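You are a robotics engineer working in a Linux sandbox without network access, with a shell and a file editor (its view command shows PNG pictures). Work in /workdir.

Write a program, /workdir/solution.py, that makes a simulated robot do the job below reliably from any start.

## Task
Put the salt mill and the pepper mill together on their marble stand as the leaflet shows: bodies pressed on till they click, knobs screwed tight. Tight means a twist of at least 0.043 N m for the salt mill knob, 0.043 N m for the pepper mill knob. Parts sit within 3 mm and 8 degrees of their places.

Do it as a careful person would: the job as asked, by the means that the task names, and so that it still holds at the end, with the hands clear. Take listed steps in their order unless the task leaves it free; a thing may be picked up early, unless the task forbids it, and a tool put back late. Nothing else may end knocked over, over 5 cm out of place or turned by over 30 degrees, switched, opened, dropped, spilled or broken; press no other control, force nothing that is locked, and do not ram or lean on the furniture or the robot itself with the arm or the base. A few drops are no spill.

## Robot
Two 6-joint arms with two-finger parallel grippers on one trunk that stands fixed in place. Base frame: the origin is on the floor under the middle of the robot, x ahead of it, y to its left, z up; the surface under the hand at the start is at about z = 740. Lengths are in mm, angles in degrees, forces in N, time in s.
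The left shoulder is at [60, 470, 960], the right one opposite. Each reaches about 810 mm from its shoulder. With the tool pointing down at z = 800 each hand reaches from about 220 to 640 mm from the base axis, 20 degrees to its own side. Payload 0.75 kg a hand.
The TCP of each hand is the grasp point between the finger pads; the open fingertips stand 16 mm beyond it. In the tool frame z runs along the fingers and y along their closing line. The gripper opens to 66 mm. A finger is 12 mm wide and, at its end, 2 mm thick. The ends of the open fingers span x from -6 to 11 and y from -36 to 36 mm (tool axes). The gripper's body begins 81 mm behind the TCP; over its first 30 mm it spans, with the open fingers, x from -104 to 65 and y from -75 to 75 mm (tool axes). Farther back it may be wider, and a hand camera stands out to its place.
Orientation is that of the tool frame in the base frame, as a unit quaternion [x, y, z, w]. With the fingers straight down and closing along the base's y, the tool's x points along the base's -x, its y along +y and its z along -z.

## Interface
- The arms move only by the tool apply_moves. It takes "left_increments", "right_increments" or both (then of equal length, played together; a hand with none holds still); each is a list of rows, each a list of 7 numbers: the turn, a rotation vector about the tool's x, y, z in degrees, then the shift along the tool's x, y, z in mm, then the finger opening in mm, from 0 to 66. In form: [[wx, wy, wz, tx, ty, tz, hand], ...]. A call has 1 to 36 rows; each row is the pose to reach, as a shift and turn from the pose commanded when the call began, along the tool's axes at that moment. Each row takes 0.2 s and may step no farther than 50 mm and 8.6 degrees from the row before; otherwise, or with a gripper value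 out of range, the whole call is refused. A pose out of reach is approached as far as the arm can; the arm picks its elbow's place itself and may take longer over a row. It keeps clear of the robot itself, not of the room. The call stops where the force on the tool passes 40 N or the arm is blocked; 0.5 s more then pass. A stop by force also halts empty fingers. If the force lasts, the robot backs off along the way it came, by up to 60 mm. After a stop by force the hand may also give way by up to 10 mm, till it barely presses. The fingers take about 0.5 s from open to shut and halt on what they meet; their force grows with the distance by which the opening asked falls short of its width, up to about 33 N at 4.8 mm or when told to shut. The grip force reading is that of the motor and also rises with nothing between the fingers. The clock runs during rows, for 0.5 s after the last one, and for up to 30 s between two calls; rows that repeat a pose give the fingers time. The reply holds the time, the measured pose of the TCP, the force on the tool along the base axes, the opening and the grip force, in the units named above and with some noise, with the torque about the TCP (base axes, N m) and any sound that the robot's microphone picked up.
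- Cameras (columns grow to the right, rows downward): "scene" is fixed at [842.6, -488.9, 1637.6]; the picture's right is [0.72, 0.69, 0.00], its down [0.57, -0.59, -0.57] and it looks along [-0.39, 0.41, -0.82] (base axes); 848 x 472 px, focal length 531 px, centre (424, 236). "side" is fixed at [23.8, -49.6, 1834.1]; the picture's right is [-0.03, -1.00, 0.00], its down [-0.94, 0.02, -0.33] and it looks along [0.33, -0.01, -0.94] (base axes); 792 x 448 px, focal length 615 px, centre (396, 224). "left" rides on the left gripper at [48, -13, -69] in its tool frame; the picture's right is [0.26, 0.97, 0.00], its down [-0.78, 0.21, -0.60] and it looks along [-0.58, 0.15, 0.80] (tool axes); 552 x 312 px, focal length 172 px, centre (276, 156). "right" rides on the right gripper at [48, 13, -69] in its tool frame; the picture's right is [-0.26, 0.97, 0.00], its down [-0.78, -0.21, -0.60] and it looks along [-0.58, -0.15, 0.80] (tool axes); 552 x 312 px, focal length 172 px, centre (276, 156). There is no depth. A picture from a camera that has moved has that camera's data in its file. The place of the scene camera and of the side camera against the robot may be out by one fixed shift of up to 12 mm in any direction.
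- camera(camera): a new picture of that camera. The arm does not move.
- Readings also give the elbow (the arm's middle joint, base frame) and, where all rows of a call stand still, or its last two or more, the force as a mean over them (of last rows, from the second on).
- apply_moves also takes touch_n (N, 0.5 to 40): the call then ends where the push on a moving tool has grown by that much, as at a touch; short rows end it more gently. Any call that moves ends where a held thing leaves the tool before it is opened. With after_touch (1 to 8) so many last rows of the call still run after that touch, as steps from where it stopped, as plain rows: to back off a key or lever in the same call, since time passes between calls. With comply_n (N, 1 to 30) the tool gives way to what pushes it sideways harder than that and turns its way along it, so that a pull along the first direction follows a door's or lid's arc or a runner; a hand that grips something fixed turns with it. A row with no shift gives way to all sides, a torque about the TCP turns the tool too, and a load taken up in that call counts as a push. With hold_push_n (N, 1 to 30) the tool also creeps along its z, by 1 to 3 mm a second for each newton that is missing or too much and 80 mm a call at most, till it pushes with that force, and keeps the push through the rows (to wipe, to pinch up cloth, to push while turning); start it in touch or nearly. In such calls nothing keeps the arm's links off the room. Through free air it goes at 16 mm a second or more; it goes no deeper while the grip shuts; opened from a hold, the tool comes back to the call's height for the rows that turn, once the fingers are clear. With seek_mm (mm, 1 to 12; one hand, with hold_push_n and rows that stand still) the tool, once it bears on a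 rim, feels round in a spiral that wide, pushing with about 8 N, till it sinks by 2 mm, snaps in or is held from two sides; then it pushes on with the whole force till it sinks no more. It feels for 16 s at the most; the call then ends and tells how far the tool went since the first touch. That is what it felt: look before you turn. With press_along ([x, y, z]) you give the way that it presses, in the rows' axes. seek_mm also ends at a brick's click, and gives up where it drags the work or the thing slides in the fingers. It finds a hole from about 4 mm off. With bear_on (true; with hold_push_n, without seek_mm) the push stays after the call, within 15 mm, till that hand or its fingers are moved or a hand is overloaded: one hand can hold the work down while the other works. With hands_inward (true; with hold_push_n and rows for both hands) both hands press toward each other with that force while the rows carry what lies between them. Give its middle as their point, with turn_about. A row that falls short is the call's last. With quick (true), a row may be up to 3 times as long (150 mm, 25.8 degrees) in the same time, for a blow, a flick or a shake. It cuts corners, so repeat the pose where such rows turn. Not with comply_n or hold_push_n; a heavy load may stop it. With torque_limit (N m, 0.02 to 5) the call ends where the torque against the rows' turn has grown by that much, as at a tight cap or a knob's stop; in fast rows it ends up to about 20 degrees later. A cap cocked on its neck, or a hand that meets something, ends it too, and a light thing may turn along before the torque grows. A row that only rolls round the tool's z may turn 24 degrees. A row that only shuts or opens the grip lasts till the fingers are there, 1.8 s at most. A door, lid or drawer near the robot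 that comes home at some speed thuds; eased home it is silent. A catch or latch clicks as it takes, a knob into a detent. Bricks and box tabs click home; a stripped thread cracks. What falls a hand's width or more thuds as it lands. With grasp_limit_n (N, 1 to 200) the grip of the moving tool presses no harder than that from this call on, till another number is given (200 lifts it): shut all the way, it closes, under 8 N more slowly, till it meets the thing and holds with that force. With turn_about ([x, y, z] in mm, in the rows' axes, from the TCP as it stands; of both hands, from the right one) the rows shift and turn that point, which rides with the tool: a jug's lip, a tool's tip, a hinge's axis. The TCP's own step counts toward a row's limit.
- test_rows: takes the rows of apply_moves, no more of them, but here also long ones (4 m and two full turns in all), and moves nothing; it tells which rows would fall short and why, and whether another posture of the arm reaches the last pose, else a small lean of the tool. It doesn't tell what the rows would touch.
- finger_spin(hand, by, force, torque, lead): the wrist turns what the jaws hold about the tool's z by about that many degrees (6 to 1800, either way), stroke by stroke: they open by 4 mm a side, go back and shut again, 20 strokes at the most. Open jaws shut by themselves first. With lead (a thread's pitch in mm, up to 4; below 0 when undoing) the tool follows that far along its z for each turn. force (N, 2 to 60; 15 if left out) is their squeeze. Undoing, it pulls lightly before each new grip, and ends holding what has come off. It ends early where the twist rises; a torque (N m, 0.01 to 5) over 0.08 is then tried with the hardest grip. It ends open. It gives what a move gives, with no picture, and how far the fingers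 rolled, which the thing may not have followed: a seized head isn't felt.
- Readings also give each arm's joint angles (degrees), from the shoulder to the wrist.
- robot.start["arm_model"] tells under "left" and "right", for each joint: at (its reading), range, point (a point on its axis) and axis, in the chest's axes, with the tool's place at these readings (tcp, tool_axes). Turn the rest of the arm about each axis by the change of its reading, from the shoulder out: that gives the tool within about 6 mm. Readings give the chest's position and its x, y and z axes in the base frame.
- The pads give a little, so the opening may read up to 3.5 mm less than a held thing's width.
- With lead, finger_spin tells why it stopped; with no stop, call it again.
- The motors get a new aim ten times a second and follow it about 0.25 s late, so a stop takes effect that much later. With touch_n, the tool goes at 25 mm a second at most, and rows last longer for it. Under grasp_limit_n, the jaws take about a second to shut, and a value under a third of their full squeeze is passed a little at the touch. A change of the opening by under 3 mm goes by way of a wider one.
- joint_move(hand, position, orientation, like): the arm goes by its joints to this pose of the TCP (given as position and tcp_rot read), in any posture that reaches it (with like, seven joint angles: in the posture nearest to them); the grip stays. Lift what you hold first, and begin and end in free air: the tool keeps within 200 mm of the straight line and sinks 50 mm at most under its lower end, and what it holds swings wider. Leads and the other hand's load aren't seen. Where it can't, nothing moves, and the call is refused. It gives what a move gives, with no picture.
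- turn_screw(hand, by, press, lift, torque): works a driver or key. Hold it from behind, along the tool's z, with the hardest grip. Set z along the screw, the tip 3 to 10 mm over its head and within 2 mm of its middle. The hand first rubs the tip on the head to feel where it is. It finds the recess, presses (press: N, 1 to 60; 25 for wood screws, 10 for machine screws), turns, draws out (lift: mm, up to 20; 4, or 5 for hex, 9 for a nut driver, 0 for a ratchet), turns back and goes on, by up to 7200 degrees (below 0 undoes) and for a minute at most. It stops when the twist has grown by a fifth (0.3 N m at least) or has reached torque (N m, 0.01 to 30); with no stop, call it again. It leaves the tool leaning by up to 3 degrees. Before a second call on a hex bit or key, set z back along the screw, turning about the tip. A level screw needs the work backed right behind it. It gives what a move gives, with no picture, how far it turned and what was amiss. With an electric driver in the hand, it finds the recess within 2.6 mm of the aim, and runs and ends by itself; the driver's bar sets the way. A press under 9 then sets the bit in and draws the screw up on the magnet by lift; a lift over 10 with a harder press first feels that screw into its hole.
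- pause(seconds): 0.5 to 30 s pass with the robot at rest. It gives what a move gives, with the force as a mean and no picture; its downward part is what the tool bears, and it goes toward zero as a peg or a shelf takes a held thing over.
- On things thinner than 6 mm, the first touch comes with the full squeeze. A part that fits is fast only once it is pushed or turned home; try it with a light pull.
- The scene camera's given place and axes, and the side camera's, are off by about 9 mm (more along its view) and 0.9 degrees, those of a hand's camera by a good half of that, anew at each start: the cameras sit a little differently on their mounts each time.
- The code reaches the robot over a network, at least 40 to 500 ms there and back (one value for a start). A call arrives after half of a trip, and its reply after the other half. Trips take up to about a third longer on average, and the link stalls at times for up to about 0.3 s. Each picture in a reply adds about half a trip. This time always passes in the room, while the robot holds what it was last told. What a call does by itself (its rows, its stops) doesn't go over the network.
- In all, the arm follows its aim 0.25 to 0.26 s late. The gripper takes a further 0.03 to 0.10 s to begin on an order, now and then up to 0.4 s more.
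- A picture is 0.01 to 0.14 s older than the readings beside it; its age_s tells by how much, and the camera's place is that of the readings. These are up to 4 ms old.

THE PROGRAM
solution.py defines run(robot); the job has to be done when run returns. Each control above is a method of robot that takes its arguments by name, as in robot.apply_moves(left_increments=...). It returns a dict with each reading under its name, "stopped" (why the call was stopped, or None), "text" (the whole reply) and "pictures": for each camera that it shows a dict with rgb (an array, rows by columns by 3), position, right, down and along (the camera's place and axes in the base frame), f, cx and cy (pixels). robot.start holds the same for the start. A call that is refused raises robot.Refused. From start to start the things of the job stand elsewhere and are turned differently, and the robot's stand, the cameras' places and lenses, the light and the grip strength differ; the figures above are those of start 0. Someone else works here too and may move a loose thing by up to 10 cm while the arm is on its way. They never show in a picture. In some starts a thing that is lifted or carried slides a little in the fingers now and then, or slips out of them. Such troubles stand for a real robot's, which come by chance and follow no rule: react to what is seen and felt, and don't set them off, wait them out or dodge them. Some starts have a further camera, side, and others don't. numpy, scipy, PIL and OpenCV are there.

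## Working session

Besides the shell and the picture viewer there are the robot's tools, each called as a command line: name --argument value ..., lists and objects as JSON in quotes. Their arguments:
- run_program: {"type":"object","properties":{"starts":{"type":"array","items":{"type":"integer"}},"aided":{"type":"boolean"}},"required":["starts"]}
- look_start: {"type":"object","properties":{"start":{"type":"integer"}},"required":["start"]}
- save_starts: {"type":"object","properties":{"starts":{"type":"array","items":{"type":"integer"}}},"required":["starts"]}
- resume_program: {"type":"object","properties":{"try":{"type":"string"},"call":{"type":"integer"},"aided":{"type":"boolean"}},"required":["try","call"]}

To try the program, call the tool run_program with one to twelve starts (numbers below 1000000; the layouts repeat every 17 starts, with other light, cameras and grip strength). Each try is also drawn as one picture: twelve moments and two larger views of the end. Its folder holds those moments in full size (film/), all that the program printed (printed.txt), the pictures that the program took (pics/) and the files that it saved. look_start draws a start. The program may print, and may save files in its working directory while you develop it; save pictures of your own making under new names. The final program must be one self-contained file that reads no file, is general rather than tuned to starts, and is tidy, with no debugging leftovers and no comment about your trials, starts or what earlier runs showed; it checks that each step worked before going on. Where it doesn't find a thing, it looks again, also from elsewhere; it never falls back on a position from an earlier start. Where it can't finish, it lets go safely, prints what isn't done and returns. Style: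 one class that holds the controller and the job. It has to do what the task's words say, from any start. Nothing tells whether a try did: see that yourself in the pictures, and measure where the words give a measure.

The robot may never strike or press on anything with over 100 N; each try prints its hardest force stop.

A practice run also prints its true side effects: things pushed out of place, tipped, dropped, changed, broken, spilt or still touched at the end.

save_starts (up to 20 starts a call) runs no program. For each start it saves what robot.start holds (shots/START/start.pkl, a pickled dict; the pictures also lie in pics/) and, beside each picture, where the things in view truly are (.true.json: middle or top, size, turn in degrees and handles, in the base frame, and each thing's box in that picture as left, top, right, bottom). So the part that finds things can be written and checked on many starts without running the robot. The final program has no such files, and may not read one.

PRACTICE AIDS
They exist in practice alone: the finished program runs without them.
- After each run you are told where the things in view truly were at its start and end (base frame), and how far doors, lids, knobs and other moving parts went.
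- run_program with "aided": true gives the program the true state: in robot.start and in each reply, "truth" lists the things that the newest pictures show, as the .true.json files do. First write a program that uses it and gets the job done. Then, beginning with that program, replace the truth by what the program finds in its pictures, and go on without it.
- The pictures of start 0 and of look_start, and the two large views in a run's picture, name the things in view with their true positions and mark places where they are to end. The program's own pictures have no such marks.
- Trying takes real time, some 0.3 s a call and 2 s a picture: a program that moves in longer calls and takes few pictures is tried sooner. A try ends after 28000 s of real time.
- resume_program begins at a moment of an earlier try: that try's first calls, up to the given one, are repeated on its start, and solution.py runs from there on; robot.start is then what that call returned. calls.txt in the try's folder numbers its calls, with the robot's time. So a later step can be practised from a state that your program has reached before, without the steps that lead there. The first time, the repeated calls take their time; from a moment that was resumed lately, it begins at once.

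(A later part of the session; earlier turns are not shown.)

```bash
cd /workdir/dev; cat src/c_core.py src/d_move.py
```

```text
class MillJob:
    """Controller and job."""

    def __init__(self, robot):
        self.robot = robot
        self.nodes, self.things, self.lost, self.given_up, self.sounds = [], [], [], [], []
        self.floor = ABOVE_ALL
        self.cov = np.zeros((0, 0))
        self.random = np.random.default_rng(0)
        self.arms = [self.new_arm(side, robot.start) for side in SHOULDERS]
        self.read(robot.start)

    # ------------------------------------------------------------ the filter

    def new_node(self, kind, parent, local, spread, **more):
        """Adds a frame whose place in its parent is known as well as the spread says."""
        size = len(self.cov)
        self.cov = np.pad(self.cov, (0, 6))
        self.cov[size:, size:] = np.diag(np.square(spread))
        node = Record(kind=kind, parent=parent, local=local, at=slice(size, size + 6), **more)
        self.nodes.append(node)
        return node

    def new_arm(self, side, reply):
        base = self.new_node("base", None, np.eye(4), np.zeros(6))
        self.doubt(base, BASE_SPREAD, pose(SHOULDERS[side]))
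        arm = self.new_node("arm", base, None, JOINT_SPREAD, side=side, offsets=np.zeros(6), held=None,
                            play=np.zeros((2, 6)), lag_doubt=np.zeros((2, 6)), way=np.zeros(6), way_out=[],
                            span=66, opening=66.0)
        read = self.read_pose(side, reply)
        arm.joints = solve(side, read, np.sign(reply[side + "_joint angles"][5]))[0]
        arm.aim = arm.joints.copy()
        arm.tool = self.new_node("tool", arm, np.eye(4), FLEX_SPREAD)
        arm.camera = self.new_node("camera", arm.tool, invert(read) @ camera_pose(reply["pictures"][side]), MOUNT_SPREAD)
        return arm

    def frame(self, node):
        """The best guess of a node's true pose."""
        return np.eye(4) if node is None else self.frame(node.parent) @ node.local

    def slope(self, node):
        """How a node's pose, in its own axes, depends on the filter's state."""
        if node is None:
            return np.zeros((6, len(self.cov)))
        out = carry_over(node.local) @ self.slope(node.parent)
        if node.kind == "arm":
            rates = jacobian(node.side, node.joints + node.offsets, node.local[:3, 3])
            out[:, node.at] = np.kron(np.eye(2), node.local[:3, :3].T) @ rates
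        else:
            out[:, node.at] += np.eye(6)
        return out

    def relation(self, node, other):
        """A node's pose as seen from another, and how it depends on the state."""
        local = invert(self.frame(other)) @ self.frame(node)
        return local, self.slope(node) - carry_over(local) @ self.slope(other)

    def absorb(self, slope, information, pull):
        """Takes in a measurement, given in information form."""
        spread = self.cov @ slope.T
        gain = spread @ np.linalg.inv(np.eye(len(slope)) + information @ slope @ spread)
        step = gain @ pull
        self.cov -= gain @ information @ spread.T
        self.cov = (self.cov + self.cov.T) / 2
        for node in self.nodes:
            if node.kind == "arm":
                node.offsets = node.offsets + step[node.at]
                node.local = chain(node.side, node.joints + node.offsets).tool
            else:
                node.local = node.local @ twist(step[node.at])

    def attach(self, node, parent):
        """From now on the node moves with another parent."""
        node.local, slope = self.relation(node, parent)
        node.parent = parent
        self.cov[node.at] = slope @ self.cov
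        self.cov[:, node.at] = self.cov @ slope.T

    def reset(self, node, parent, local, spread):
        """Forgets what was known of a node and puts it somewhere."""
        node.parent, node.local = parent, local
        self.cov[node.at] = self.cov[:, node.at] = 0
        self.doubt(node, spread)

    def doubt(self, node, spread, pivot=np.eye(4)):
        """A node may have moved by this much, along and about the axes of a pivot given in its own frame."""
        spans = carry_over(invert(pivot)) * spread
        self.cov[node.at, node.at] += spans @ spans.T

    def take_in(self, node, other, point, place, spread):
        """Takes in that a point on a node's axis lies at a place in another's frame, as nearly as the spread says."""
        local, slope = self.relation(node, other)
        rows = local[:3, :3] @ carry_over(pose(UP * point))[:3] @ slope
        information = np.diag(1 / np.square(spread))
        self.absorb(rows, information, information @ (place - apply(local, UP * point)))

    # ------------------------------------------------------------ readings

    @staticmethod
    def read_pose(side, reply):
        return pose(reply[side + "_position"], Rotation.from_quat(reply[side + "_tcp_rot"]).as_matrix())

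    def read(self, reply):
        for arm in self.arms:
            side = arm.side
            bend = np.copysign(1, reply[side + "_joint angles"][5])
            self.read_joints(arm, solve(side, self.read_pose(side, reply), bend)[0])
            arm.width = reply[side + "_grip_width"]
            arm.force = np.array(reply[side + "_wrist_force"])
            arm.moment = np.array(reply[side + "_moment"])
        return reply

    def read_joints(self, arm, joints):
        """Takes a new reading; what the arm's flex was known to be fades as the posture changes."""
        keep = np.exp(-norm((joints - arm.joints) / FLEX_RANGE))
        arm.joints, arm.local = joints, chain(arm.side, joints + arm.offsets).tool
        arm.tool.local = twist(keep * twist_of(arm.tool.local))
        self.cov[arm.tool.at] *= keep
        self.cov[:, arm.tool.at] *= keep
        self.doubt(arm.tool, FLEX_SPREAD * np.sqrt(1 - keep ** 2))


    # ------------------------------------------------------------ moving

    def joints_for(self, arm, tools, bend=None):
        """The joint readings at which the tool truly has these poses, and how awkward each posture is."""
        bend = np.sign(arm.joints[4] + arm.offsets[4]) if bend is None else bend
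        joints, stretch = solve(arm.side, invert(arm.parent.local) @ tools @ invert(arm.tool.local), bend)
        return joints - arm.offsets, strain(joints - arm.offsets, stretch)

    def aims_for(self, arm, path):
        """The commands that make the joints follow a path, in spite of their sag and friction."""
        aims, aim, last = [], arm.aim, arm.joints
        for joints in path:
            rising, falling = joint_lag(arm.side, joints) + arm.play
            moves = np.abs(joints - last) > 0.01
            aim = np.where(moves, joints - np.where(joints > last, rising, falling), aim)
            arm.way = np.where(moves, np.sign(joints - last), arm.way)
            last = np.where(moves, joints, last)
            aims.append(aim)
        return aims

    def learn_lag(self, arm, before, asked):
        """Corrects the joints' expected lag after a free move; the shoulder's only for the way that it was sent."""
        ways = arm.way * np.array([[1], [-1]]) > 0
        error = (ways * (arm.joints - arm.aim - joint_lag(arm.side, arm.joints) - arm.play)).sum(0)
        counts = ~IS_SHOULDER | ways & (np.abs(asked - before) > 0.04)
        arm.lag_doubt += (LAG_SPREAD ** 2 - arm.lag_doubt) * min(0.04 + norm(asked - before) / 60, 1)
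        doubt = np.maximum(arm.lag_doubt, 0.3 * (error ** 2 - 3 * LANDING_SPREAD ** 2))
        gain = counts * doubt / (doubt + LANDING_SPREAD ** 2)
        arm.play = np.clip(arm.play + gain * error, -PLAY_LIMIT, PLAY_LIMIT)
        arm.lag_doubt *= 1 - gain

    def call(self, arm, name, **arguments):
        """Moves an arm and notes what is heard; fails if the arm is stopped or loses what it holds."""
        reply = self.read(getattr(self.robot, name)(**arguments))
        self.sounds += re.findall("snap|pop", str(reply.get("heard")))
        if reply["stopped"]:
            arm.aim = arm.joints.copy()
        for hand in self.arms:
            if hand.held and hand.width < 0.8 * PARTS[hand.held.kind].width - 1.5:
                part, hand.held = hand.held, None
                self.lose(part)
                raise RuntimeError(f"the {part.kind} slipped out of the fingers")
        if reply["stopped"]:
            raise RuntimeError(reply["stopped"])

    def command(self, arm, aims, pace=20.0, **options):
        """Sends joint commands as rows that step no farther than the pace."""
        steps, last = [], arm.aim
        for aim in aims:
            ends = chain(arm.side, np.array([last, aim])).tool
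            way = twist_of(invert(ends[0]) @ ends[1])
            count = int(max(norm(way[:3]) / pace, norm(way[3:]) / 7.5, np.abs(aim - last).max() / 12)) + 1
            steps += [last + (aim - last) * (i + 1) / count for i in range(count)]
            last = aim
        for first in range(0, len(steps), 36):
            some = np.array(steps[first:first + 36])
            ways = invert(chain(arm.side, arm.aim).tool) @ chain(arm.side, some).tool
            rows = np.c_[turn_of(ways[:, :3, :3]), ways[:, :3, 3], np.full(len(some), arm.opening)]
            arm.aim = some[-1]
            self.call(arm, "apply_moves", **{arm.side + "_increments": rows.tolist()}, **options)

    def glide(self, arm, *goals, pace=20.0, free=True):
        """Takes the tool through some poses in straight lines."""
        frames, last = [], self.frame(arm.tool)
        for goal in goals:
            way, angle = goal[:3, 3] - last[:3, 3], turn_of(goal[:3, :3] @ last[:3, :3].T)
            count = int(max(norm(way) / (0.9 * pace), norm(angle) / 6)) + 1
            shares = np.arange(1, count + 1)[:, None] / count
            frames += list(pose(last[:3, 3] + shares * way, turn(shares * angle) @ last[:3, :3]))
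            last = goal
        path = np.r_[[arm.joints], self.joints_for(arm, np.array(frames))[0]]
        if np.abs(np.diff(path, axis=0)).max() > 45:
            raise RuntimeError("the wrist cannot follow a straight line here")
        self.command(arm, self.aims_for(arm, path[1:]), pace)
        if free:
            self.learn_lag(arm, path[max(len(path) - 4, 0)], path[-1])

    def nudge(self, arm, frame, goal, scales, free=True):
        """Brings a frame that rides with the tool to a near goal. The shoulder turns back only if it has to.

        The scales are the errors that count alike: sideways, in height, in lean and in spin.
        """
        weights = 1 / np.repeat(scales, [2, 1, 2, 1])
        wanted = weights * np.r_[goal[:3, 3] - frame[:3, 3], turn_of(goal[:3, :3] @ frame[:3, :3].T)]
        rates = weights[:, None] * jacobian(arm.side, arm.joints + arm.offsets, frame[:3, 3])
        full, spared = (np.linalg.solve(used.T @ used + 0.03 * np.eye(6), wanted @ used)
                        for used in (rates, rates * ~IS_SHOULDER))
        step = spared if full[1] * arm.way[1] < 0 and norm(rates @ (full - spared)) < 1.2 else full
        before = arm.joints
        self.command(arm, self.aims_for(arm, [before + step]), 8.0)
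        if free:
            self.learn_lag(arm, before, before + step)

    def swing(self, arm, joints, splits=2):
        """Goes through free air to another posture, each joint turning evenly."""
        before, rest = arm.joints, arm.aim
        arm.aim = self.aims_for(arm, [joints])[0]
        tool = chain(arm.side, arm.aim).tool
        like = np.insert((arm.aim - JOINT_ZERO) * JOINT_SIGN[arm.side], 2, 0.0)
        try:
            self.call(arm, "joint_move", hand=arm.side, position=tool[:3, 3].tolist(), like=like.tolist(),
                      orientation=Rotation.from_matrix(tool[:3, :3]).as_quat().tolist())
            self.learn_lag(arm, before, joints)
        except self.robot.Refused as refusal:
            arm.aim = rest
            if not splits:
                raise RuntimeError(str(refusal)) from None
            halfway = before + np.outer([0.5, 0.35, 0.65], joints - before)
            self.swing(arm, halfway[np.minimum(np.abs(halfway[:, 4]), 15).argmax()], splits - 1)
            self.swing(arm, joints, splits - 1)

    def relax(self, arm):
        """Takes the push off an arm without moving it."""
        arm.way = np.zeros(6)
        self.command(arm, [arm.joints - (joint_lag(arm.side, arm.joints) + arm.play).mean(0)])

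    def grip(self, arm, opening, force=None):
        """Sets the fingers, with the arm at rest."""
        if opening != arm.opening:
            arm.opening = float(opening)
            self.command(arm, [arm.aim], **({"grasp_limit_n": force} if force else {}))
```

```bash
cd /workdir/dev; cat src/f_plan.py; cat trace.py
```

```text
    # ------------------------------------------------------------ planning

    def other(self, arm):
        return self.arms[arm is self.arms[0]]

    def skin(self, arm, joints, opening, load=None):
        """Points on the hand and its load, then along the forearm, and the room that each needs."""
        points, room = hand_skin(2 * round(opening / 2))
        if load:
            points = np.r_[points, apply(load.local, load.form.skin)]
            room = np.r_[room, np.zeros(len(load.form.skin))]
        links = chain(arm.side, joints + arm.offsets)
        shares = np.linspace(0, 1, 11)[:, None]
        forearm = links.wrist[:, None] + shares * (links.elbow - links.wrist)[:, None]
        points = np.concatenate([apply(links.tool @ arm.tool.local, points), forearm], 1)
        return apply(arm.parent.local, points), np.r_[room, np.full(len(shares), LINK_RADIUS)]

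    def gap_to_arm(self, points, room, arm, postures, opening=None):
        """How near some sets of points come to an arm in any of some postures."""
        theirs, needed = self.skin(arm, np.array(postures), opening or arm.width, arm.held)
        gaps = np.full(points.shape[:2], 99.0)
        for part, radius in ((needed < LINK_RADIUS, 5), (needed == LINK_RADIUS, LINK_RADIUS)):
            cloud = theirs[:, part].reshape(-1, 3)
            near = ((points > cloud.min(0) - 130) & (points < cloud.max(0) + 130)).all(2)
            distance = cKDTree(cloud).query(points[near], distance_upper_bound=radius + 80)[0]
            gaps[near] = np.minimum(gaps[near], distance - radius)
        return (gaps - room).min(1)

    def gaps(self, arm, joints, opening, load=None, ignore=(), others=None):
        """How near the arm comes, in each posture, to the table, the robot and each thing."""
        points, room = self.skin(arm, joints, opening, load)
        other = self.other(arm)
        trunk = np.maximum(points[..., 0] - 180, points[..., 2] - 845)
        pedestal = np.maximum(norm(points[..., :2] - SHOULDERS[arm.side][:2]) - 100, points[..., 2] - 1010)
        gaps = [(points[..., 2] - self.floor - room).min(1),
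                (np.minimum(trunk, pedestal) - room)[:, room < LINK_RADIUS].min(1),
                self.gap_to_arm(points, room, other, [other.joints] if others is None else others)]
        low = points[..., 2] - room < ABOVE_ALL + 110
        index, near, needed = np.nonzero(low)[0], points[low], np.broadcast_to(room, low.shape)[low]
        for thing in self.things:
            if not any(thing is skipped for skipped in (arm.held, *ignore)):
                corners = apply(self.frame(thing), thing.form.bounds)
                close = np.ones(len(near), bool)
                for axis in range(3):
                    close &= np.abs(near[:, axis] - corners[:, axis].mean()) < np.ptp(corners[:, axis]) / 2 + 30 + needed
                gaps.append(np.full(len(joints), 99.0))
                np.minimum.at(gaps[-1], index[close], self.clearance_from(thing, near[close]) - needed[close])
        return np.minimum(np.stack(gaps, 1), 30)

    def rate(self, arm, paths, bends, opening, wanted=8.0, **options):
        """The joints along each of some paths of the tool, and what each path costs in strain and risk."""
        joints, strains = self.joints_for(arm, paths, bends[:, None])
        cost = strains.max(1)
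        cost[np.abs(np.diff(joints, axis=1)).max((1, 2), initial=0) > 50] = np.inf
        for step in range(paths.shape[1]):
            able = np.flatnonzero(np.isfinite(cost))
            if len(able):
                gaps = self.gaps(arm, joints[able, step], opening, **options)
                risk = (np.maximum(1 - gaps / wanted, 0) ** 2).sum(1)
                cost[able] += np.where(gaps.min(1) > wanted / 2 - 4.5, 4 * risk / paths.shape[1] ** 0.5, np.inf)
        return joints, cost

    def routes(self, arm, goal):
        """Ways to a posture, as lists of postures: the direct one, raised ones, and then random ones."""
        start, lift = arm.joints, np.array([0, -1, 0, 0, 0, 0])
        yield [goal]
        for height in (6, 12, 20, 30):
            yield [(start + goal) / 2 + 1.5 * height * lift, goal]
            yield [start + height * lift, goal]
            yield [goal + height * lift, goal]
            yield [start + height * lift, goal + height * lift, goal]
        for _ in range(40):
            ends = np.array([start, goal]) + self.random.uniform(5, 50, (2, 1)) * [0, -1, 0.6, 0, 0, 0]
            yield [*(ends + self.random.normal(0, [10, 0, 12, 10, 12, 10], (2, 6))), goal]

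    def travel(self, arm, goal):
        """Goes to a posture by a way that keeps clear of everything."""
        best = (-np.inf, None)
        ends = self.gaps(arm, np.array([arm.joints, goal]), arm.opening, arm.held).min(1)
        for stops in self.routes(arm, goal):
            stops = np.clip(stops, JOINT_LOW + 3, JOINT_HIGH - 3)
            stops[:-1, 4] = np.copysign(np.maximum(np.abs(stops[:-1, 4]), 15), stops[:-1, 4])
            corners = np.r_[[arm.joints], stops]
            path = np.concatenate([np.linspace(a, b, int(norm((b - a) / [1.5, 1.5, 2, 5, 5, 8])) + 2)
                                   for a, b in zip(corners, corners[1:])])
            places = chain(arm.side, path).tool[:, :3, 3]
            needed = (ends[:, None] + 0.3 * norm(places - places[[0, -1], None])).min(0).clip(max=28)
            spare = (self.gaps(arm, path, arm.opening, arm.held).min(1) - needed).min()
            if spare > best[0]:
                best = (spare, stops)
            if spare > -3:
                break
        if best[0] < -18:
            raise RuntimeError(f"the {arm.side} arm has no free way")
        for joints in best[1]:
            self.swing(arm, joints)
        self.call(arm, "pause", seconds=0.6)

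    def lift_for(self, frame):
        """How far to raise a part that lies at a pose, so that it comes free."""
        on_mill = any(shaft.fitted and norm((self.frame(shaft) - frame)[:2, 3]) < 12 for shaft in self.all_of("shaft"))
        return max(60, (STAND_TOP + ROD_TIP + HOVER - frame[2, 3]) * on_mill)

    def rate_picks(self, arm, tools, bends, opening, lift, ignore=()):
        """Rates tool poses for taking a part; the first posture of each is at the standoff."""
        paths = [backed(tools, way) for way in (STANDOFF, STANDOFF / 2, 15, 0)] + [shifted(tools, UP * lift)]
        joints, cost = self.rate(arm, np.stack(paths, 1), bends, opening, ignore=ignore)
        return joints, cost + 8 * tools[:, 2, 1] ** 2

    def pick_cost(self, part, frame):
        """The cost of the easiest way to take up a part."""
        heading, tilt, bend = grid(np.arange(0, 360, 15), np.r_[GRASP_TILTS, ALL_TILTS], (1, -1))
        tools = backed(squared(frame) @ grasps(PARTS[part.kind].hold, heading, tilt), 4 * (lean(frame) > 45))
        return min(self.rate_picks(arm, tools, bend, min(PARTS[part.kind].width + 9, 66), self.lift_for(frame))[1].min()
                   for arm in self.arms)

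    def plan_puts(self, arm, part, holds, goal, rise):
        """Rates the ways to lower a part, held in some ways, from a height onto a goal."""
        spin, which, bend = grid(np.arange(0, 360, 10), np.arange(len(holds)), (1, -1))
        tools = squared(goal) @ pose(axes=about(2, spin)) @ holds[which]
        paths = [shifted(tools, UP * height) for height in np.linspace(rise, 0, int(rise / 40) + 2)]
        joints, cost = self.rate(arm, np.stack(paths + retreat_from(tools), 1), bend, opening_for(part.kind),
                                 ignore=[part])
        return Record(which=which, joints=joints, cost=cost + 8 * tools[:, 2, 1] ** 2)

    def plan_transfer(self, part, frame, goal, rise, tilts=GRASP_TILTS):
        """The best grasp with which one arm can take a part from a pose to a goal, and its cost."""
        best, height = Record(cost=np.inf), PARTS[part.kind].hold
        pinches = np.array([apply(end, UP * height) for end in (frame, goal)])
        shallow = np.clip(10.5 - pinches[:, 2] + self.ground(pinches)[0], 0, 5).max()
        heading, tilt, bend = grid(np.arange(0, 360, 15), tilts, (1, -1))
        tools = backed(squared(frame) @ grasps(height, heading, tilt), shallow)
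        ignore = [] if np.allclose(frame, self.frame(part)) else [part]
        narrow = min(PARTS[part.kind].width + 7, 66)
        for opening, arm in itertools.product((opening_for(part.kind), narrow), self.arms):
            if opening == narrow and best.cost < 9:
                break
            joints, cost = self.rate_picks(arm, tools, bend, opening, self.lift_for(frame), ignore)
            total = cost + (np.minimum(np.abs(tilt - 25), np.abs(tilt + 25) + 15) / 30) ** 2
            able = np.unique(tilt[total < min(total.min() + 12, best.cost)])
            if len(able):
                puts = self.plan_puts(arm, part, backed(grasps(height, 0, able), shallow), goal, rise)
                onward = dict(zip(able, (puts.cost[puts.which == which].min() for which in range(len(able)))))
                total += [1.5 * onward.get(angle, np.inf) for angle in tilt]
                i = total.argmin()
                if total[i] < best.cost:
                    best = Record(arm=arm, hold=invert(frame) @ tools[i], joints=joints[i, 0], opening=opening,
                                  cost=total[i], pick_cost=cost[i])
        return best

    def free_spots(self, part):
        """Places where a part can be set down, the handiest first."""
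        spots = np.stack(grid(np.arange(300.0, 520, 20), np.arange(-400, 401, 20)), 1)
        height, margin = self.ground(spots)
        spots = np.c_[spots, height]
        room = np.min([self.clearance_from(thing, spots + 10 * UP) - 30 * (thing.kind == "stand")
                       for thing in self.things if thing is not part and thing.kind != "board"], 0)
        merit = np.minimum(room, 90) - 0.1 * np.abs(spots[:, 1]) - 0.1 * np.abs(spots[:, 0] - 380)
        size = part.form.size if part.kind == "shaft" else part.form.radius
        merit[(room < size + 15) | (margin < size + 4)] = -np.inf
        while np.isfinite(merit.max()):
            spot = spots[merit.argmax()]
            merit[norm(spots - spot) < 70] = -np.inf
            yield spot

    def resting_places(self, part):
        """Poses in which a part can be set down: standing, if it can stand, and then lying."""
        for tilts in (STANDING[:1], headings_at(90, 4))[part.kind == "shaft":]:
            for spot in itertools.islice(self.free_spots(part), 8):
                yield from self.resting(part.form, np.tile(spot[:2], (len(tilts), 1)), tilts)

    def plan_relay(self, part, goal, rise):
        """A pose on a free spot from which a part can go on to a goal, and the grasp that gets it there.

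        The part is stood up if that can be done; else it is laid down so that its top is easier to get at.
        """
        frame, best = self.frame(part), Record(cost=np.inf)
        for stop in self.resting_places(part) if np.isfinite(self.pick_cost(part, frame)) else ():
            if best.cost < 20 or np.isfinite(best.cost) and lean(stop) > lean(best.stop) + 45:
                break
            onward = self.plan_transfer(part, stop, goal, rise).cost
            if onward < best.cost:
                plan = self.plan_transfer(part, frame, stop, HOVER, ALL_TILTS if lean(stop) > 45 else GRASP_TILTS)
                if plan.cost + onward < best.cost:
                    best = Record(cost=plan.cost + onward, plan=plan, stop=stop)
        if not np.isfinite(best.cost):
            raise RuntimeError(f"there is no way to bring the {part.kind} to its place")
        return best.plan, best.stop

    def plan_view(self, arm, point, distance, slant, apart_from=None, others=None):
        """A posture in which an arm's camera has a clear sight of a point, at about a slant from the vertical."""
        heading, tilt, bend = grid(np.arange(0, 360, 15), np.arange(-75, 76, 15), (1, -1))
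        tools = backed(pose(point, pointing(heading, tilt)), distance)
        joints, cost = self.rate(arm, tools[:, None], bend, 66, 25.0, others=others)
        eyes = apply(tools, arm.camera.local[:3, 3])
        sights = unit(eyes - point)
        rays = point + sights[:, None] * np.arange(36, distance + 50, 8)[:, None]
        other = self.other(arm)
        hidden = [self.gap_to_arm(rays, 0, other, [other.joints] if others is None else others)]
        hidden += [self.clearance_from(thing, rays).min(1) for thing in self.things
                   if thing.form.box is None and thing.kind != "shaft" and norm((self.frame(thing)[:3, 3] - point)[:2]) > 30]
        cost += np.clip(12 - np.min(hidden, 0), 0, 15) / 3 + ((np.arccos(sights[:, 2]) / RAD - slant) / 22) ** 2
        if apart_from is not None:
            cost += 3 * (unit(sights[:, :2]) @ unit((apart_from - point)[:2])) ** 2
        return joints[cost.argmin(), 0] if np.isfinite(cost.min()) else None

    def rate_holds(self, arm, top, kind):
        """Rates grasps all round a mill's top or knob, given in the top's axes, in the order that tightens."""
        spec = SCREWING[kind]
        tilt, bend, heading = grid(spec.tilts, (1, -1), spec.sense * STROKE_STEP * np.arange(360 / STROKE_STEP))
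        holds = grasps(spec.height, heading, tilt)
        paths = np.stack([backed(self.frame(top) @ holds, way) for way in (70, 35, 0)], 1)
        joints, cost = self.rate(arm, paths, bend, spec.opening, others=[self.parked(self.other(arm))])
        return Record(arm=arm, kind=kind, holds=holds, joints=joints, cost=cost + spec.flat * (90 - np.abs(tilt)))

    def plan_screwing(self, top):
        """How one hand holds a mill's top or knob still, and through which grasps the other turns the other part."""
        best, ring = Record(cost=np.inf), round(360 / STROKE_STEP)
        for arm in self.arms:
            hands = [self.rate_holds(arm, top, "top"), self.rate_holds(self.other(arm), top, "knob")]
            for still, moving in (hands, hands[::-1]):
                able, first = np.flatnonzero(np.isfinite(moving.cost)), np.arange(len(moving.cost))[:, None]
                points, room = self.skin(moving.arm, moving.joints[able, -1], SCREWING[moving.kind].opening)
                choice = still.cost + 6 * (still.kind == "knob")
                for _ in range(10):
                    i, cost = choice.argmin(), moving.cost.copy()
                    if choice[i] >= best.cost or not len(able):
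                        break
                    gaps = self.gap_to_arm(points, room, still.arm, [still.joints[i, -1]], PARTS[still.kind].width)
                    cost[able] += np.where(gaps > 3, np.maximum(1 - gaps / 15, 0) ** 2, np.inf)
                    for steps in range(2, 17):
                        runs = first - first % ring + (first + np.arange(steps + 1)) % ring
                        total = choice[i] + cost[runs].max(1) + 50 / steps
                        total[np.abs(np.diff(moving.joints[runs, -1], axis=1)).max((1, 2)) > 25] = np.inf
                        if total.min() < best.cost:
                            run = runs[total.argmin()]
                            best = Record(cost=total.min(), stroke=moving.holds[run], hands=[
                                Record(arm=hand.arm, kind=hand.kind, hold=hand.holds[k], joints=hand.joints[k, 0])
                                for hand, k in ((still, i), (moving, run[0]))])
                    choice[norm(turn_of(still.holds[:, :3, :3] @ still.holds[i, :3, :3].T)) < 19] = np.inf
        if not np.isfinite(best.cost):
            raise RuntimeError("the hands cannot reach top and knob together")
        return best

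    def parked(self, arm):
        """The posture in which an arm is out of the way."""
        return self.joints_for(arm, pose(SHOULDERS[arm.side] + [210, 0, 80], pointing(0, 0)), 1)[0]


# ======== development hooks ========
import pickle, time, traceback, os, sys
cv2.setNumThreads(1)
np.set_printoptions(precision=2, suppress=True, linewidth=200)
class Tap:
    def __init__(s, robot):
        s.r=robot; s.start=robot.start; s.Refused=robot.Refused; s.truth=robot.start.get('truth'); s.n=0; s.t=0; s.pics=0
        s.log=[('start',{},s.strip(robot.start))]
    def strip(s,r):
        d={k:v for k,v in r.items() if k not in('pictures','text')}
        d['pictures']={c:{k:v for k,v in p.items() if k!='rgb'} for c,p in r['pictures'].items()}
        return d
    def __getattr__(s,name):
        def f(**kw):
            try: r=getattr(s.r,name)(**kw)
            except s.Refused as e: say('REFUSED',name,str(e)[:150]); raise
            s.n+=1; s.t=r.get('time_s',s.t); s.log.append((name,kw,s.strip(r)))
            if 'truth' in r: s.truth=r['truth']
            if r.get('heard'): say('HEARD',r['heard'])
            if r.get('stopped'): say('STOPPED',r['stopped'])
            return r
        return f
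LOG=open('trace.txt','w',buffering=1); DEPTH=[0]; TAP=[None]; TRACKS=[]; PEND=[]; T0=time.time()
def flush():
    if PEND: LOG.write('%4d %s. %s\n'%(TAP[0].n,' '*DEPTH[0],' '.join(PEND))); PEND.clear()
def say(*a):
    flush(); LOG.write('%4d %s%s\n'%(TAP[0].n,' '*DEPTH[0],' '.join(('%.2f'%x if isinstance(x,float) else str(x)) for x in a)))
def nm(x):
    if isinstance(x,Record): return getattr(x,'side',None) or ((getattr(x,'mill',None) or '')[:1].upper()+x.kind if hasattr(x,'kind') else '')
    if isinstance(x,(str,int,float)): return x if not isinstance(x,float) else round(x,1)
    return ''
def hook(name,after=None,quiet=False):
    f=getattr(MillJob,name)
    def g(s,*a,**k):
        if not quiet: say(name,*[nm(x) for x in a if nm(x)!=''],'[t%.0f r%.0f c%.0f]'%(TAP[0].t,time.time()-T0,time.process_time()) if DEPTH[0]<2 else '')
        DEPTH[0]+=1
        try:
            r=f(s,*a,**k)
            if after: after(s,r,*a)
            return r
        except RuntimeError as e:
            if not getattr(e,'said',0): say('!!',str(e)); e.said=1
            raise
        finally: flush(); DEPTH[0]-=1
    setattr(MillJob,name,g)
def true_of(s,t):
    m=apply(s.frame(t),t.form.middle); c=[x for x in TAP[0].truth or [] if t.kind in x['name']]
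    if not c: return ''
    n=min(c,key=lambda x:norm(np.array(x['centre'])-m))
    return 'T%s/%d'%(str(np.array(n['centre']).astype(int)).replace('  ',' '),n['tilt']) if norm(np.array(n['centre'])-m)<60 else ''
def a_track(s,r,view,node,*a):
    if r is not None and node.kind not in('board','tool') and DEPTH[0]<9 and not getattr(s,'hush',0): PEND.append('%s%s%.2f'%(view.arm.side[0]+':',nm(node)[:4],r))
    if hasattr(node,'form'): TRACKS.append((getattr(view,'n',-1),view.arm.side,node.kind,s.relation(node,view.arm.camera)[0],r))
def _track(f):
    def g(s,view,node,*a,**k):
        r=f(s,view,node,*a,**k); a_track(s,r,view,node); return r
    return g
MillJob.track=_track(MillJob.track)
def _pic(f):
    def g(s,arm):
        v=f(s,arm); v.n=TAP[0].n; return v
    return g
MillJob.picture=_pic(MillJob.picture)
def _hush(f):
    def g(s,*a):
        s.hush=1
        try: r=f(s,*a)
        finally: s.hush=0
        if r: say('found',*['%s%.2f%s'%(nm(t)[:4],t.merit,'/%.0f'%lean(s.frame(t)) if lean(s.frame(t))>3 else '') for t in r],'missing',s.missing())
        return r
    return g
MillJob.find_things=_hush(MillJob.find_things); MillJob.calibrate=_hush(MillJob.calibrate)
def a_watch(s,r,arms,part,*a):
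    g=getattr(s,'guide','stand')
    try: b,h=s.offset(part,g)
    except RuntimeError: return
    PEND.append('=> %s h%.1f l%.1f %s %s'%(b,h,lean(s.frame(part)),true_of(s,part),true_of(s,s.thing(g,part.mill)) if g!='stand' else ''))
    if hasattr(s,'twists'): PEND.append('Mz %.2f %.2f'%s.twists); del s.twists
def _steer(f):
    def g(s,arm,part,guide,height,*a,**k):
        s.guide=guide; r=f(s,arm,part,guide,height,*a,**k); b,h=s.offset(part,guide)
        PEND.append('>%.1f:%.1f(%.1f,F%.0f)'%(height,h,norm(b),arm.force[2])); return r
    return g
MillJob.steer=_steer(MillJob.steer)
def a_plan(s,r,*a):
    if np.isfinite(r.cost): PEND.append('plan %s t%.0f o%.0f c%.1f'%(r.arm.side[0],np.degrees(np.arccos(-r.hold[2,2]))*(1 if r.hold[2,0]<=0 else -1),r.opening,r.cost))
    else: PEND.append('noplan')
for n in 'fell_into_place lower take_stock search identify close_looks fit make_room relay pick set_down insert thread twist_home press inspect tighten lose'.split(): hook(n)
hook('watch',a_watch,True); hook('plan_transfer',a_plan,True)
hook('pinch',lambda s,r,arm,*a:PEND.append('w%.1f'%arm.width),True)
hook('plan_view',lambda s,r,*a:PEND.append('view' if r is not None else 'NOVIEW'),True)
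hook('plan_screwing',lambda s,r,*a:PEND.append('hold %s %s stroke %d c%.0f'%(r.hands[0].kind,r.hands[0].arm.side,7.5*(len(r.stroke)-1),r.cost)),True)
def run(robot):
    TAP[0]=robot=Tap(robot); job=MillJob(robot)
    try: job.run()
    except Exception: say(traceback.format_exc()); print(traceback.format_exc()[-600:])
    finally:
        say('END t%.0f r%.0f c%.0f'%(robot.t,time.time()-T0,time.process_time()))
        pickle.dump(robot.log,open('log.pkl','wb')); pickle.dump(TRACKS,open('tracks.pkl','wb'))
```

```bash
cd /workdir/dev; sed -n 1,135p src/b_shape.py | cut -c1-170 | head -150; grep -n "PRESENT\|GONE\|^PARTS\|^SCREWING\|STROKE_STEP" src/a_geom.py src/b_shape.py
```

```text
# ---------------------------------------------------------------- shapes

def lathe(section):
    """A round solid, from its half section (radius, height), listed counter-clockwise."""
    corners = np.array(section, float)
    sides = np.roll(corners, -1, 0) - corners
    normals = unit(sides[:, ::-1] * [1, -1])
    before = np.roll(normals, 1, 0)
    bends = np.arctan2(before[:, 0] * normals[:, 1] - before[:, 1] * normals[:, 0], (before * normals).sum(1))
    radius, height = corners.max(0)
    cells = np.zeros((int(height * 4) + 17, int(radius * 4) + 9), np.uint8)
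    filled = np.where(corners[:, :1] > 0, corners, corners - [2, 0])
    cv2.fillPoly(cells, [np.round((filled * 4 + [0, 8]) * 16).astype(np.int32)], 1, shift=4)
    return Record(corners=corners, sides=sides, normals=normals, before=before, bends=bends / RAD,
                  radius=radius, height=height, core=cv2.erode(cells, np.ones((3, 3))) > 0,
                  husk=cv2.dilate(cells, np.ones((7, 7))) > 0, outlines={})


def within(cells, points):
    """Which points lie in the cells of a round solid's section."""
    radius = np.minimum(np.hypot(points[..., 0], points[..., 1]) * 4 + 0.5, cells.shape[1] - 1)
    height = np.clip(points[..., 2] * 4 + 8.5, 0, cells.shape[0] - 1)
    return cells[height.astype(int), radius.astype(int)]


def lathe_outline(solid, eye, gap):
    """Points on the rims and flanks that an eye sees of a round solid; their tangents and normals."""
    off = math.hypot(eye[0], eye[1])
    key = (round(math.atan2(off, eye[2]) / RAD / 3), round(8 * math.log(math.hypot(off, eye[2]))), round(4 * math.log(gap)))
    if key not in solid.outlines:
        rounded = about(1, 3 * key[0] + 0.01)[:, 2] * math.exp(key[1] / 8)
        solid.outlines[key] = trace_outline(solid, rounded, math.exp(key[2] / 4))
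    return solid.outlines[key] @ about(2, math.atan2(eye[1], eye[0]) / RAD).T


def trace_outline(solid, eye, gap):
    """The same for an eye in the plane of x and z."""
    off = abs(eye[0])
    radius, height = solid.corners.T
    counts = np.where(radius > 0, np.maximum(np.round(np.pi * radius / gap), 3) * 2, 0).astype(int)
    rim, angle = spread_out(counts)
    sight = np.c_[off * np.cos(2 * np.pi * angle) - radius[rim], eye[2] - height[rim]]
    first, second = (solid.before[rim] * sight).sum(1) > 0, (solid.normals[rim] * sight).sum(1) > 0
    seen = (first != second) & (solid.bends[rim] > 0) | first & second & (np.abs(solid.bends[rim]) > 50)
    rim, angle = rim[seen], 2 * np.pi * angle[seen]

    rise = eye[2] - height
    cosine = (solid.normals[:, 0] * radius - solid.normals[:, 1] * rise) / (solid.normals[:, 0] * off + 1e-9)
    length = np.abs(solid.sides[:, 1] * off - solid.sides[:, 0] * rise * cosine) / np.hypot(off, rise)
    grazed = (solid.normals[:, 0] > 1e-3) & (np.abs(cosine) < 1)
    flank, share = spread_out(np.where(grazed, np.round(length / gap), 0).astype(int))
    half = np.arccos(cosine[flank])
    flank, share = np.tile(flank, 2), np.tile(share, 2)

    angle = np.r_[angle, half, -half]
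    cos, sin = np.cos(angle), np.sin(angle)
    points, tangents, normals = (np.c_[flat[:, 0] * cos, flat[:, 0] * sin, flat[:, 1]] for flat in (
        np.r_[solid.corners[rim], solid.corners[flank] + share[:, None] * solid.sides[flank]],
        solid.sides[np.r_[rim, flank]], np.r_[solid.before[rim] + solid.normals[rim], solid.normals[flank]]))
    tangents[:len(rim)] = np.c_[-sin, cos, 0 * cos][:len(rim)]
    steps = RAY_STEPS[RAY_STEPS < max(2 * solid.radius, solid.height)]
    hidden = within(solid.core, points[:, None] + unit(eye - points)[:, None] * steps[:, None]).any(1)
    return np.stack([points, unit(tangents), normals])[:, ~hidden]


def spread_out(counts):
    """For so many evenly spaced points on each of some curves: the curve and the share of its length."""
    which = np.repeat(np.arange(len(counts)), counts)
    return which, (np.arange(len(which)) - (np.cumsum(counts) - counts)[which] + 0.5) / counts[which]


def shape(solids=(), lines=(), box=None):
    """Round solids, each with its place; straight edges; and a bounding box.

    An edge is its start, its end, the way out of the shape, and the way that an eye must lie to see it.
    """
    lines = np.array(lines, float).reshape(-1, 4, 3)
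    ends = lines[:, :2].reshape(-1, 3)
    return Record(solids=solids, lines=lines, wire=None, box=box, hulls=[ends], coiled=False, middle=ends.mean(0),
                  size=norm(ends - ends.mean(0)).max(), bounds=None if box is None else np.stack(grid(*box.T), 1))


def part(*section, coiled=False, lying=90.0):
    """A shape that is one round solid. Its girth is the outer radius at each height."""
    solid = lathe(section)
    if coiled:
        solid.bends = np.sign(solid.bends)
    heights = np.arange(0.25, solid.height, 0.5)
    radii = np.array([np.nonzero(solid.husk[int(4 * z + 8)])[0].max(initial=3) / 4 - 0.75 for z in heights])
    levels = np.unique(solid.corners[:, 1])
    circle = about(2, np.arange(0, 360, 20))[:, :, 0]
    hulls = [np.concatenate([circle * np.interp(z + inward, heights, radii) + UP * z for z, inward in ((low, 1), (high, -1))])
             for low, high in zip(levels, levels[1:])]
    skin = [circle[::2] * radii[i] + UP * heights[i] for i in np.linspace(2, len(radii) - 1, 2 + len(radii) // 20, dtype=int)]
    bounds = np.stack(grid([-solid.radius, solid.radius], [-solid.radius, solid.radius], [0, solid.height]), 1)
    return Record(solids=[(np.zeros(3), solid)], lines=np.zeros((0, 4, 3)), wire=None, box=None, hulls=hulls,
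                  coiled=coiled, lying=lying, radius=solid.radius, height=solid.height, girth=(heights, radii),
                  middle=UP * solid.height / 2, size=np.hypot(solid.radius, solid.height / 2),
                  skin=np.concatenate(skin), bounds=bounds)


def coil(spin):
    """The spring as a wire: points and tangents, every 5 degrees, of a helix between two rings."""
    heights = np.r_[np.full(72, 0.4), np.linspace(0.5, 21.5, 396), np.full(72, 21.7)]
    points = about(2, spin + 5 * np.arange(len(heights)))[:, :, 0] * 5.8 + UP * heights[:, None]
    wire = np.stack([points, unit(np.gradient(points, axis=0))])
    return Record(**{**vars(SHAPES["spring"]), "solids": [], "wire": wire})


def plate(length, width, depth, corner, solids=()):
    """A slab below the origin, with rounded corners."""
    half, lines = np.array([length, width, 0]) / 2, []
    for out in np.array([[1, 0, 0], [0, 1, 0], [-1, 0, 0], [0, -1, 0]]):
        along = np.cross(UP, out) * (half - corner)
        ends = np.array([out * half - along, out * half + along])
        lines += [[*ends, out + UP, UP], [*(ends - UP * depth), out - UP, out - 0.3 * UP]]
    return shape(solids, lines, np.array([-half - UP * depth, half]))


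def outline(form, eye, gap):
    """Points on the edges that an eye sees of a shape, their tangents and their normals."""
    pieces = []
    if len(form.lines):
        start, end, outward, facing = np.moveaxis(form.lines, 1, 0)
        seen, way = ((eye - start) * facing).sum(1) >= 0, end - start
        line, share = spread_out(seen * np.minimum(norm(way) / gap, 30).astype(int))
        pieces.append(np.stack([start[line] + share[:, None] * way[line], unit(way)[line], outward[line]]))
    if form.wire is not None:
        points, tangents = form.wire[:, ::round(gap / 0.4)]
        side = unit(np.cross(tangents, eye - points))
        pieces += [np.stack([points + 0.58 * way * side, tangents, way * side]) for way in (1, -1)]
    for place, solid in form.solids:
        pieces.append(lathe_outline(solid, eye - place, gap))
        pieces[-1][0] += place
src/b_shape.py:385:PARTS = {
src/b_shape.py:401:SCREWING = {"top": Record(height=17, tilts=(-90, -80, -70, 60, 70, 80, 90), flat=0.07, sense=1, opening=62, force=20),
src/b_shape.py:403:STROKE_STEP, AWKWARD = 7.5, 25
src/b_shape.py:405:PRESENT, GONE = 0.25, 0.1
```

```bash
cd /workdir/dev; sed -n 335,435p src/b_shape.py
```

```text
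        scale, blur, count = np.minimum(1.2 * blur / effect, 0.6) * (effect > 0.3), blur / 1.6, 500


def find_edges(view, edges, window):
    """How far across each expected edge the picture's edge lies, and how clear that is."""
    reach = np.arange(-window - 1, window + 1.01, 0.5)
    along = edges.across[:, ::-1] * [1, -1]
    strip = lookup(view.image, edges.pixels[:, None, None] + along[:, None, None] * np.array([-1.2, 0, 1.2])[:, None, None]
                   + edges.across[:, None, None] * reach[:, None])
    change = strip[:, :, 2:] - strip[:, :, :-2]
    slope, reach = norm(change.mean(1)), reach[2:-2]
    peaks = (slope[:, 1:-1] >= slope[:, 2:]) & (slope[:, 1:-1] > slope[:, :-2])
    worth = peaks * slope[:, 1:-1] / (slope[:, 1:-1] + 4 * view.noise) * np.exp(-(reach / window) ** 2)
    best, each = worth.argmax(1), np.arange(len(worth))
    low, top, high = (slope[each, best + i] for i in range(3))
    offsets = reach[best] + 0.25 * (low - high) / np.minimum(low - 2 * top + high, -1e-9)
    turned = agreement(view.field, (edges.pixels + edges.across * reach[best, None])[None], doubled(edges.across))[0]
    return np.clip(offsets, -window, window), (worth[each, best] > 0) * np.clip(1.3 * turned, 0, 1)


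def weigh_edges(rates, across, offsets, weights):
    """Information on a shape's step from its edges' offsets, allowing for errors that edges share."""
    rows = np.c_[rates, across, np.ones(len(rates))]
    weights = weights / (0.3 ** 2 * max(1, weights.sum() / 30))
    information, pull = rows.T @ (rows * weights[:, None]), rows.T @ (weights * offsets)
    shared = information[:6, 6:] @ np.linalg.inv(information[6:, 6:] + np.diag([0.12 ** -2] * 2 + [0.2 ** -2]))
    return information[:6, :6] - shared @ information[6:, :6], pull[:6] - shared @ pull[6:]


def headings_at(tilt, count):
    """Tilts of one size about evenly spread level axes."""
    return tilt * about(2, np.arange(count) * 360 / count)[:, :2, 0]


STANDING = np.r_[np.zeros((1, 2)), headings_at(22, 6)]
REST_TILTS = {"foot": STANDING, "top": STANDING, "bush": STANDING, "shaft": headings_at(90, 36),
              "body": np.r_[STANDING, headings_at(90, 18)], "knob": np.r_[STANDING, headings_at(90, 8)],
              "ring": np.r_[STANDING, headings_at(90, 12)[:6]], "spring": np.r_[STANDING[:1], headings_at(90, 12)[:6]]}
# Radius and height of a circle on each part; its brightness and yellowness against the table, for each mill.
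TONES = {"foot": ((23, 12), (0.08, -0.02), (-1.03, -0.04)), "shaft": ((7, 15), (-0.1, 0.05), (-0.9, 0.03)),
         "ring": ((15, 18), (0.1, -0.03), (-0.73, -0.02)), "spring": ((3, 11), (-0.47, 0.02), (-0.47, 0.02)),
         "body": ((12, 50), (-0.15, 0.06), (-1.05, 0.07)), "bush": ((12, 16), (-0.32, -0.04), (-0.32, -0.04)),
         "top": ((18, 26), (0.14, -0.01), (-1.03, 0.06)), "knob": ((5, 13), (-0.22, 0.0), (-0.57, 0.35))}
AREA = np.array([[236, 740], [-630, 630]])


# The leaflet's steps. Each part is gripped at "hold" above its bottom, where it is "width" across. The other heights
# are those of its bottom above the stand: it ends at "rest", the fingers let it go at "release", and the free hand
# looks at "watch". On its way down it passes "gates": a height, what it meets there, and how far off it may be.
ROD_TIP = 157
PARTS = {
    "foot": Record(hold=13, width=53.1, rest=0, release=2.8, watch=10, gates=[(5, "stand", 1)]),
    "shaft": Record(hold=80, width=5.0, rest=2, release=2, watch=20, gates=[(9.5, "foot", 0.9)]),
    "ring": Record(hold=11, width=32.9, rest=10, release=27, watch=30, gates=[(ROD_TIP, "shaft", 4)]),
    "spring": Record(hold=13, width=11.9, rest=23, release=37, watch=157, gates=[(ROD_TIP, "shaft", 1.6)]),
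    "body": Record(hold=88, width=49.0, rest=12, release=12, watch=30,
                   gates=[(ROD_TIP, "shaft", 5), (28, "foot", 1.8), (18, "foot", 1.1)]),
    "bush": Record(hold=14, width=36.7, rest=105, release=108.5, watch=140,
                   gates=[(ROD_TIP, "shaft", 1.2), (112, "body", 1.3)]),
    "top": Record(hold=18, width=50.6, rest=113, release=113, watch=145, gates=[(ROD_TIP, "shaft", 1.1)]),
    "knob": Record(hold=11, width=16.0, rest=152, release=152, watch=157, gates=[(ROD_TIP, "shaft", 0.9)]),
}
PINCH = pose([3, 0, 9])
GRASP_TILTS = np.array([-55, -45, -35, -25, -10, 0, 15, 25, 30, 35, 40, 45, 50, 55, 65, 75])
ALL_TILTS = np.array([-135, -120, -105, -90, -60, 60, 90, 105, 120, 135])
# How top and knob are gripped to screw them together; heights are above the top's bottom.
SCREWING = {"top": Record(height=17, tilts=(-90, -80, -70, 60, 70, 80, 90), flat=0.07, sense=1, opening=62, force=20),
            "knob": Record(height=46, tilts=np.arange(-75, 76, 7.5), flat=0, sense=-1, opening=28, force=15)}
STROKE_STEP, AWKWARD = 7.5, 25
# A thing is taken to be there from one match of its edges on, and to be gone below another.
PRESENT, GONE = 0.25, 0.1
STANDOFF, HOVER, LINK_RADIUS, ABOVE_ALL = 90, 30, 48, 930
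# Places from which the left hand overlooks its side of the table: x, y, heading and tilt.
OUTLOOKS = np.array([(270, 440, 0, -20), (340, 470, 30, -15), (440, 450, -10, -15), (500, 400, -35, -5),
                     (490, 190, -15, 0), (420, 70, -45, 5), (300, 20, -60, -10), (290, 100, -40, -10),
                     (370, 160, 15, -10), (260, 200, -5, -25), (340, 300, -65, -15)])


def opening_for(kind):
    return min(66, max(round(PARTS[kind].width + 15), 30))


def grasps(height, heading, tilt):
    """Tool poses, in a round part's axes, that pinch it at a height."""
    return pose(UP * height, pointing(heading, tilt)) @ invert(PINCH)


def backed(tool, distance):
    """A tool pose drawn back along the fingers."""
    return tool @ pose(-UP * distance)


def retreat_from(tool):
    """The poses by which open fingers leave a part that they have put down."""
    return [shifted(backed(tool, way), UP * 4) for way in (30, 70)]


def squared(frame):
    """The pose of a round part, turned about its axis so that its y is level."""
    return frame @ pose(axes=about(2, np.arctan2(frame[2, 1], frame[2, 0]) / RAD * (lean(frame) > 4)))
```

```bash
cd /workdir/dev; cat t37.py; cat replay.py | head -60; cat stop2.py; ls; tail -c 1500 ../runs/035_start0/printed.txt
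```

```text
from replay import *
run='035_start1'; G=own_code(run)
class J(G['MillJob']):
    def rate_picks(s,arm,tools,bends,opening,lift,ignore=()):
        r=super().rate_picks(arm,tools,bends,opening,lift,ignore)
        if len(tools)==1 and 520<s.robot.n<570:
            p=s.thing('ring','pepper'); f=s.frame(p); g=s.gaps(arm,r[0][0],opening)
            names=['floor','trunk','other']+[t.kind for t in s.things]
            print(s.robot.n,'cost',r[1],'frame',f[:3,3].round(1),'lean %.1f'%lean(f),'tcp',tools[0,:3,3].round(1),'y_z %.2f'%tools[0,2,1],[(names[i],g[:,i].round(1)) for i in np.flatnonzero(g.min(0)<9)])
        return r
    def pick(s,part,plan):
        if 520<s.robot.n<570:
            f=s.frame(part); print('plan',round(plan.pick_cost,1),f[:3,3].round(1),'lean %.1f'%lean(f)); s.rate_picks(plan.arm,f[None]@plan.hold,np.sign(plan.joints[4:5]),plan.opening,60)
        return super().pick(part,plan)
j=replay(run,566,J)
"""replays a logged run with the present sources: j=replay(run, upto)"""
from crop import *
class Halt(BaseException): pass
class Replay:
    class Refused(Exception): pass
    def __init__(s,run,upto):
        s.run=run; s.L=pickle.load(open(f'/workdir/runs/{run}/log.pkl','rb')); s.n=0; s.upto=upto
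        s.start=dict(s.L[0][2]); s.start['pictures']={c:dict(p,rgb=None) for c,p in s.start['pictures'].items()}
    def __getattr__(s,name):
        def f(**kw):
            if s.n>=s.upto: raise Halt()
            nm,kw0,r=s.L[s.n+1]
            if name=='joint_move' and (nm!=name or norm(np.array(kw['position'])-kw0['position'])>25): raise s.Refused('no way')
            if nm!=name: print('DIVERGED',s.n+1,name,nm); raise Halt()
            s.n+=1; r=dict(r)
            if name=='camera': c=kw['camera']; r['pictures']={c:dict(r['pictures'][c],rgb=picture_of(s.run,s.n,c))}
            return r
        return f
def replay(run,upto,cls=None):
    r=Replay(run,upto); j=(cls or MillJob)(r)
    try: j.run()
    except Halt: pass
    return j
def truths(run,upto=0):
    """first true place of every thing"""
    L=pickle.load(open(f'/workdir/runs/{run}/log.pkl','rb')); out=[]
    for l in L[:max(upto,170)]:
        for t in l[2].get('truth') or []:
            if not any(t['name']==u['name'] and (t['name'] not in('mill spring','mill bush') or norm(np.array(t['centre'])-u['centre'])<9) for u in out): out.append(t)
    return out
def compare(j,TT):
    for t in j.things:
        if t.kind in PARTS:
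            m=apply(j.frame(t),t.form.middle); c=[x for x in TT if t.kind in x['name'].replace('spring','sp ring' if t.kind=='x' else 'spring') and (t.kind!='ring' or 'burr' in x['name']) and (t.kind in('spring','bush') or t.mill in x['name'])]
            if not c: print(t.mill[0],t.kind,m.round(),'?','m%.2f'%t.merit); continue
            x=min(c,key=lambda x:norm(m-x['centre'])); print(t.mill[0],t.kind,m.round(),(m-x['centre']).round(1),'lean %.0f/%d'%(lean(j.frame(t)),x['tilt']),'m%.2f'%t.merit)
def load_views(run,upto,cls=None):
    """job with all pictures up to a call, without running the job"""
    r=Replay(run,upto); j=(cls or MillJob)(r); V=[]
    for n,(name,kw,rep) in enumerate(r.L[:upto+1]):
        if name!='camera': j.read(rep)
        else:
            r.n=n-1; V.append(j.picture(j.arms[kw['camera']=='right'])); V[-1].n=n
    return j,V
def own_code(run):
    """namespace of the code that made a run"""
    s=open(f'/workdir/runs/{run}/solution.py').read().split('# ======== development hooks')[0]; G={}; exec(compile(s,'old','exec'),G); return G
_run=MillJob.run
def short(s):
    for k in list(PARTS)[2:]: PARTS_ALL[k]=PARTS[k]
    s.persist('look',s.take_stock,attempts=1)
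    for k in KINDS:
        for m in SEATS:
            if not s.persist(m+k,s.fit,k,m,attempts=2): return
    s.tidy_up()
PARTS_ALL={}; KINDS=['foot','shaft']
MillJob.run=short
__pycache__
ba.pkl
ba.py
base.py
build.py
cal.pkl
crop.py
crops.py
crops2.py
data.py
e1.py
ed.py
em.py
exp.py
fing.pkl
fing.py
fing2.pkl
fitlag.py
insp.py
jl.py
kid.py
kin.py
lay.py
moved.py
off.py
ov.py
pnp.py
prep.py
replay.py
shfit.py
sid.py
src
src_035
stop2.py
t10.py
t11.py
t12.py
t13.py
t14.py
t15.py
t16.py
t17.py
t18.py
t19.py
t20.py
t21.py
t22.py
t23.py
t24.py
t25.py
t26.py
t27.py
t28.py
t29.py
t3.py
t30.py
t31.py
t32.py
t33.py
t34.py
t35.py
t36.py
t37.py
t38.py
t39.py
t4.py
t5.py
t6.py
t7.py
t8.py
t9.py
t_fing.py
t_fing2.py
t_kin.py
tr.py
tr2.py
trace.py
view.py
vis0.py
wrap.py
x1.py
Both mills are together, their knobs tight.
```

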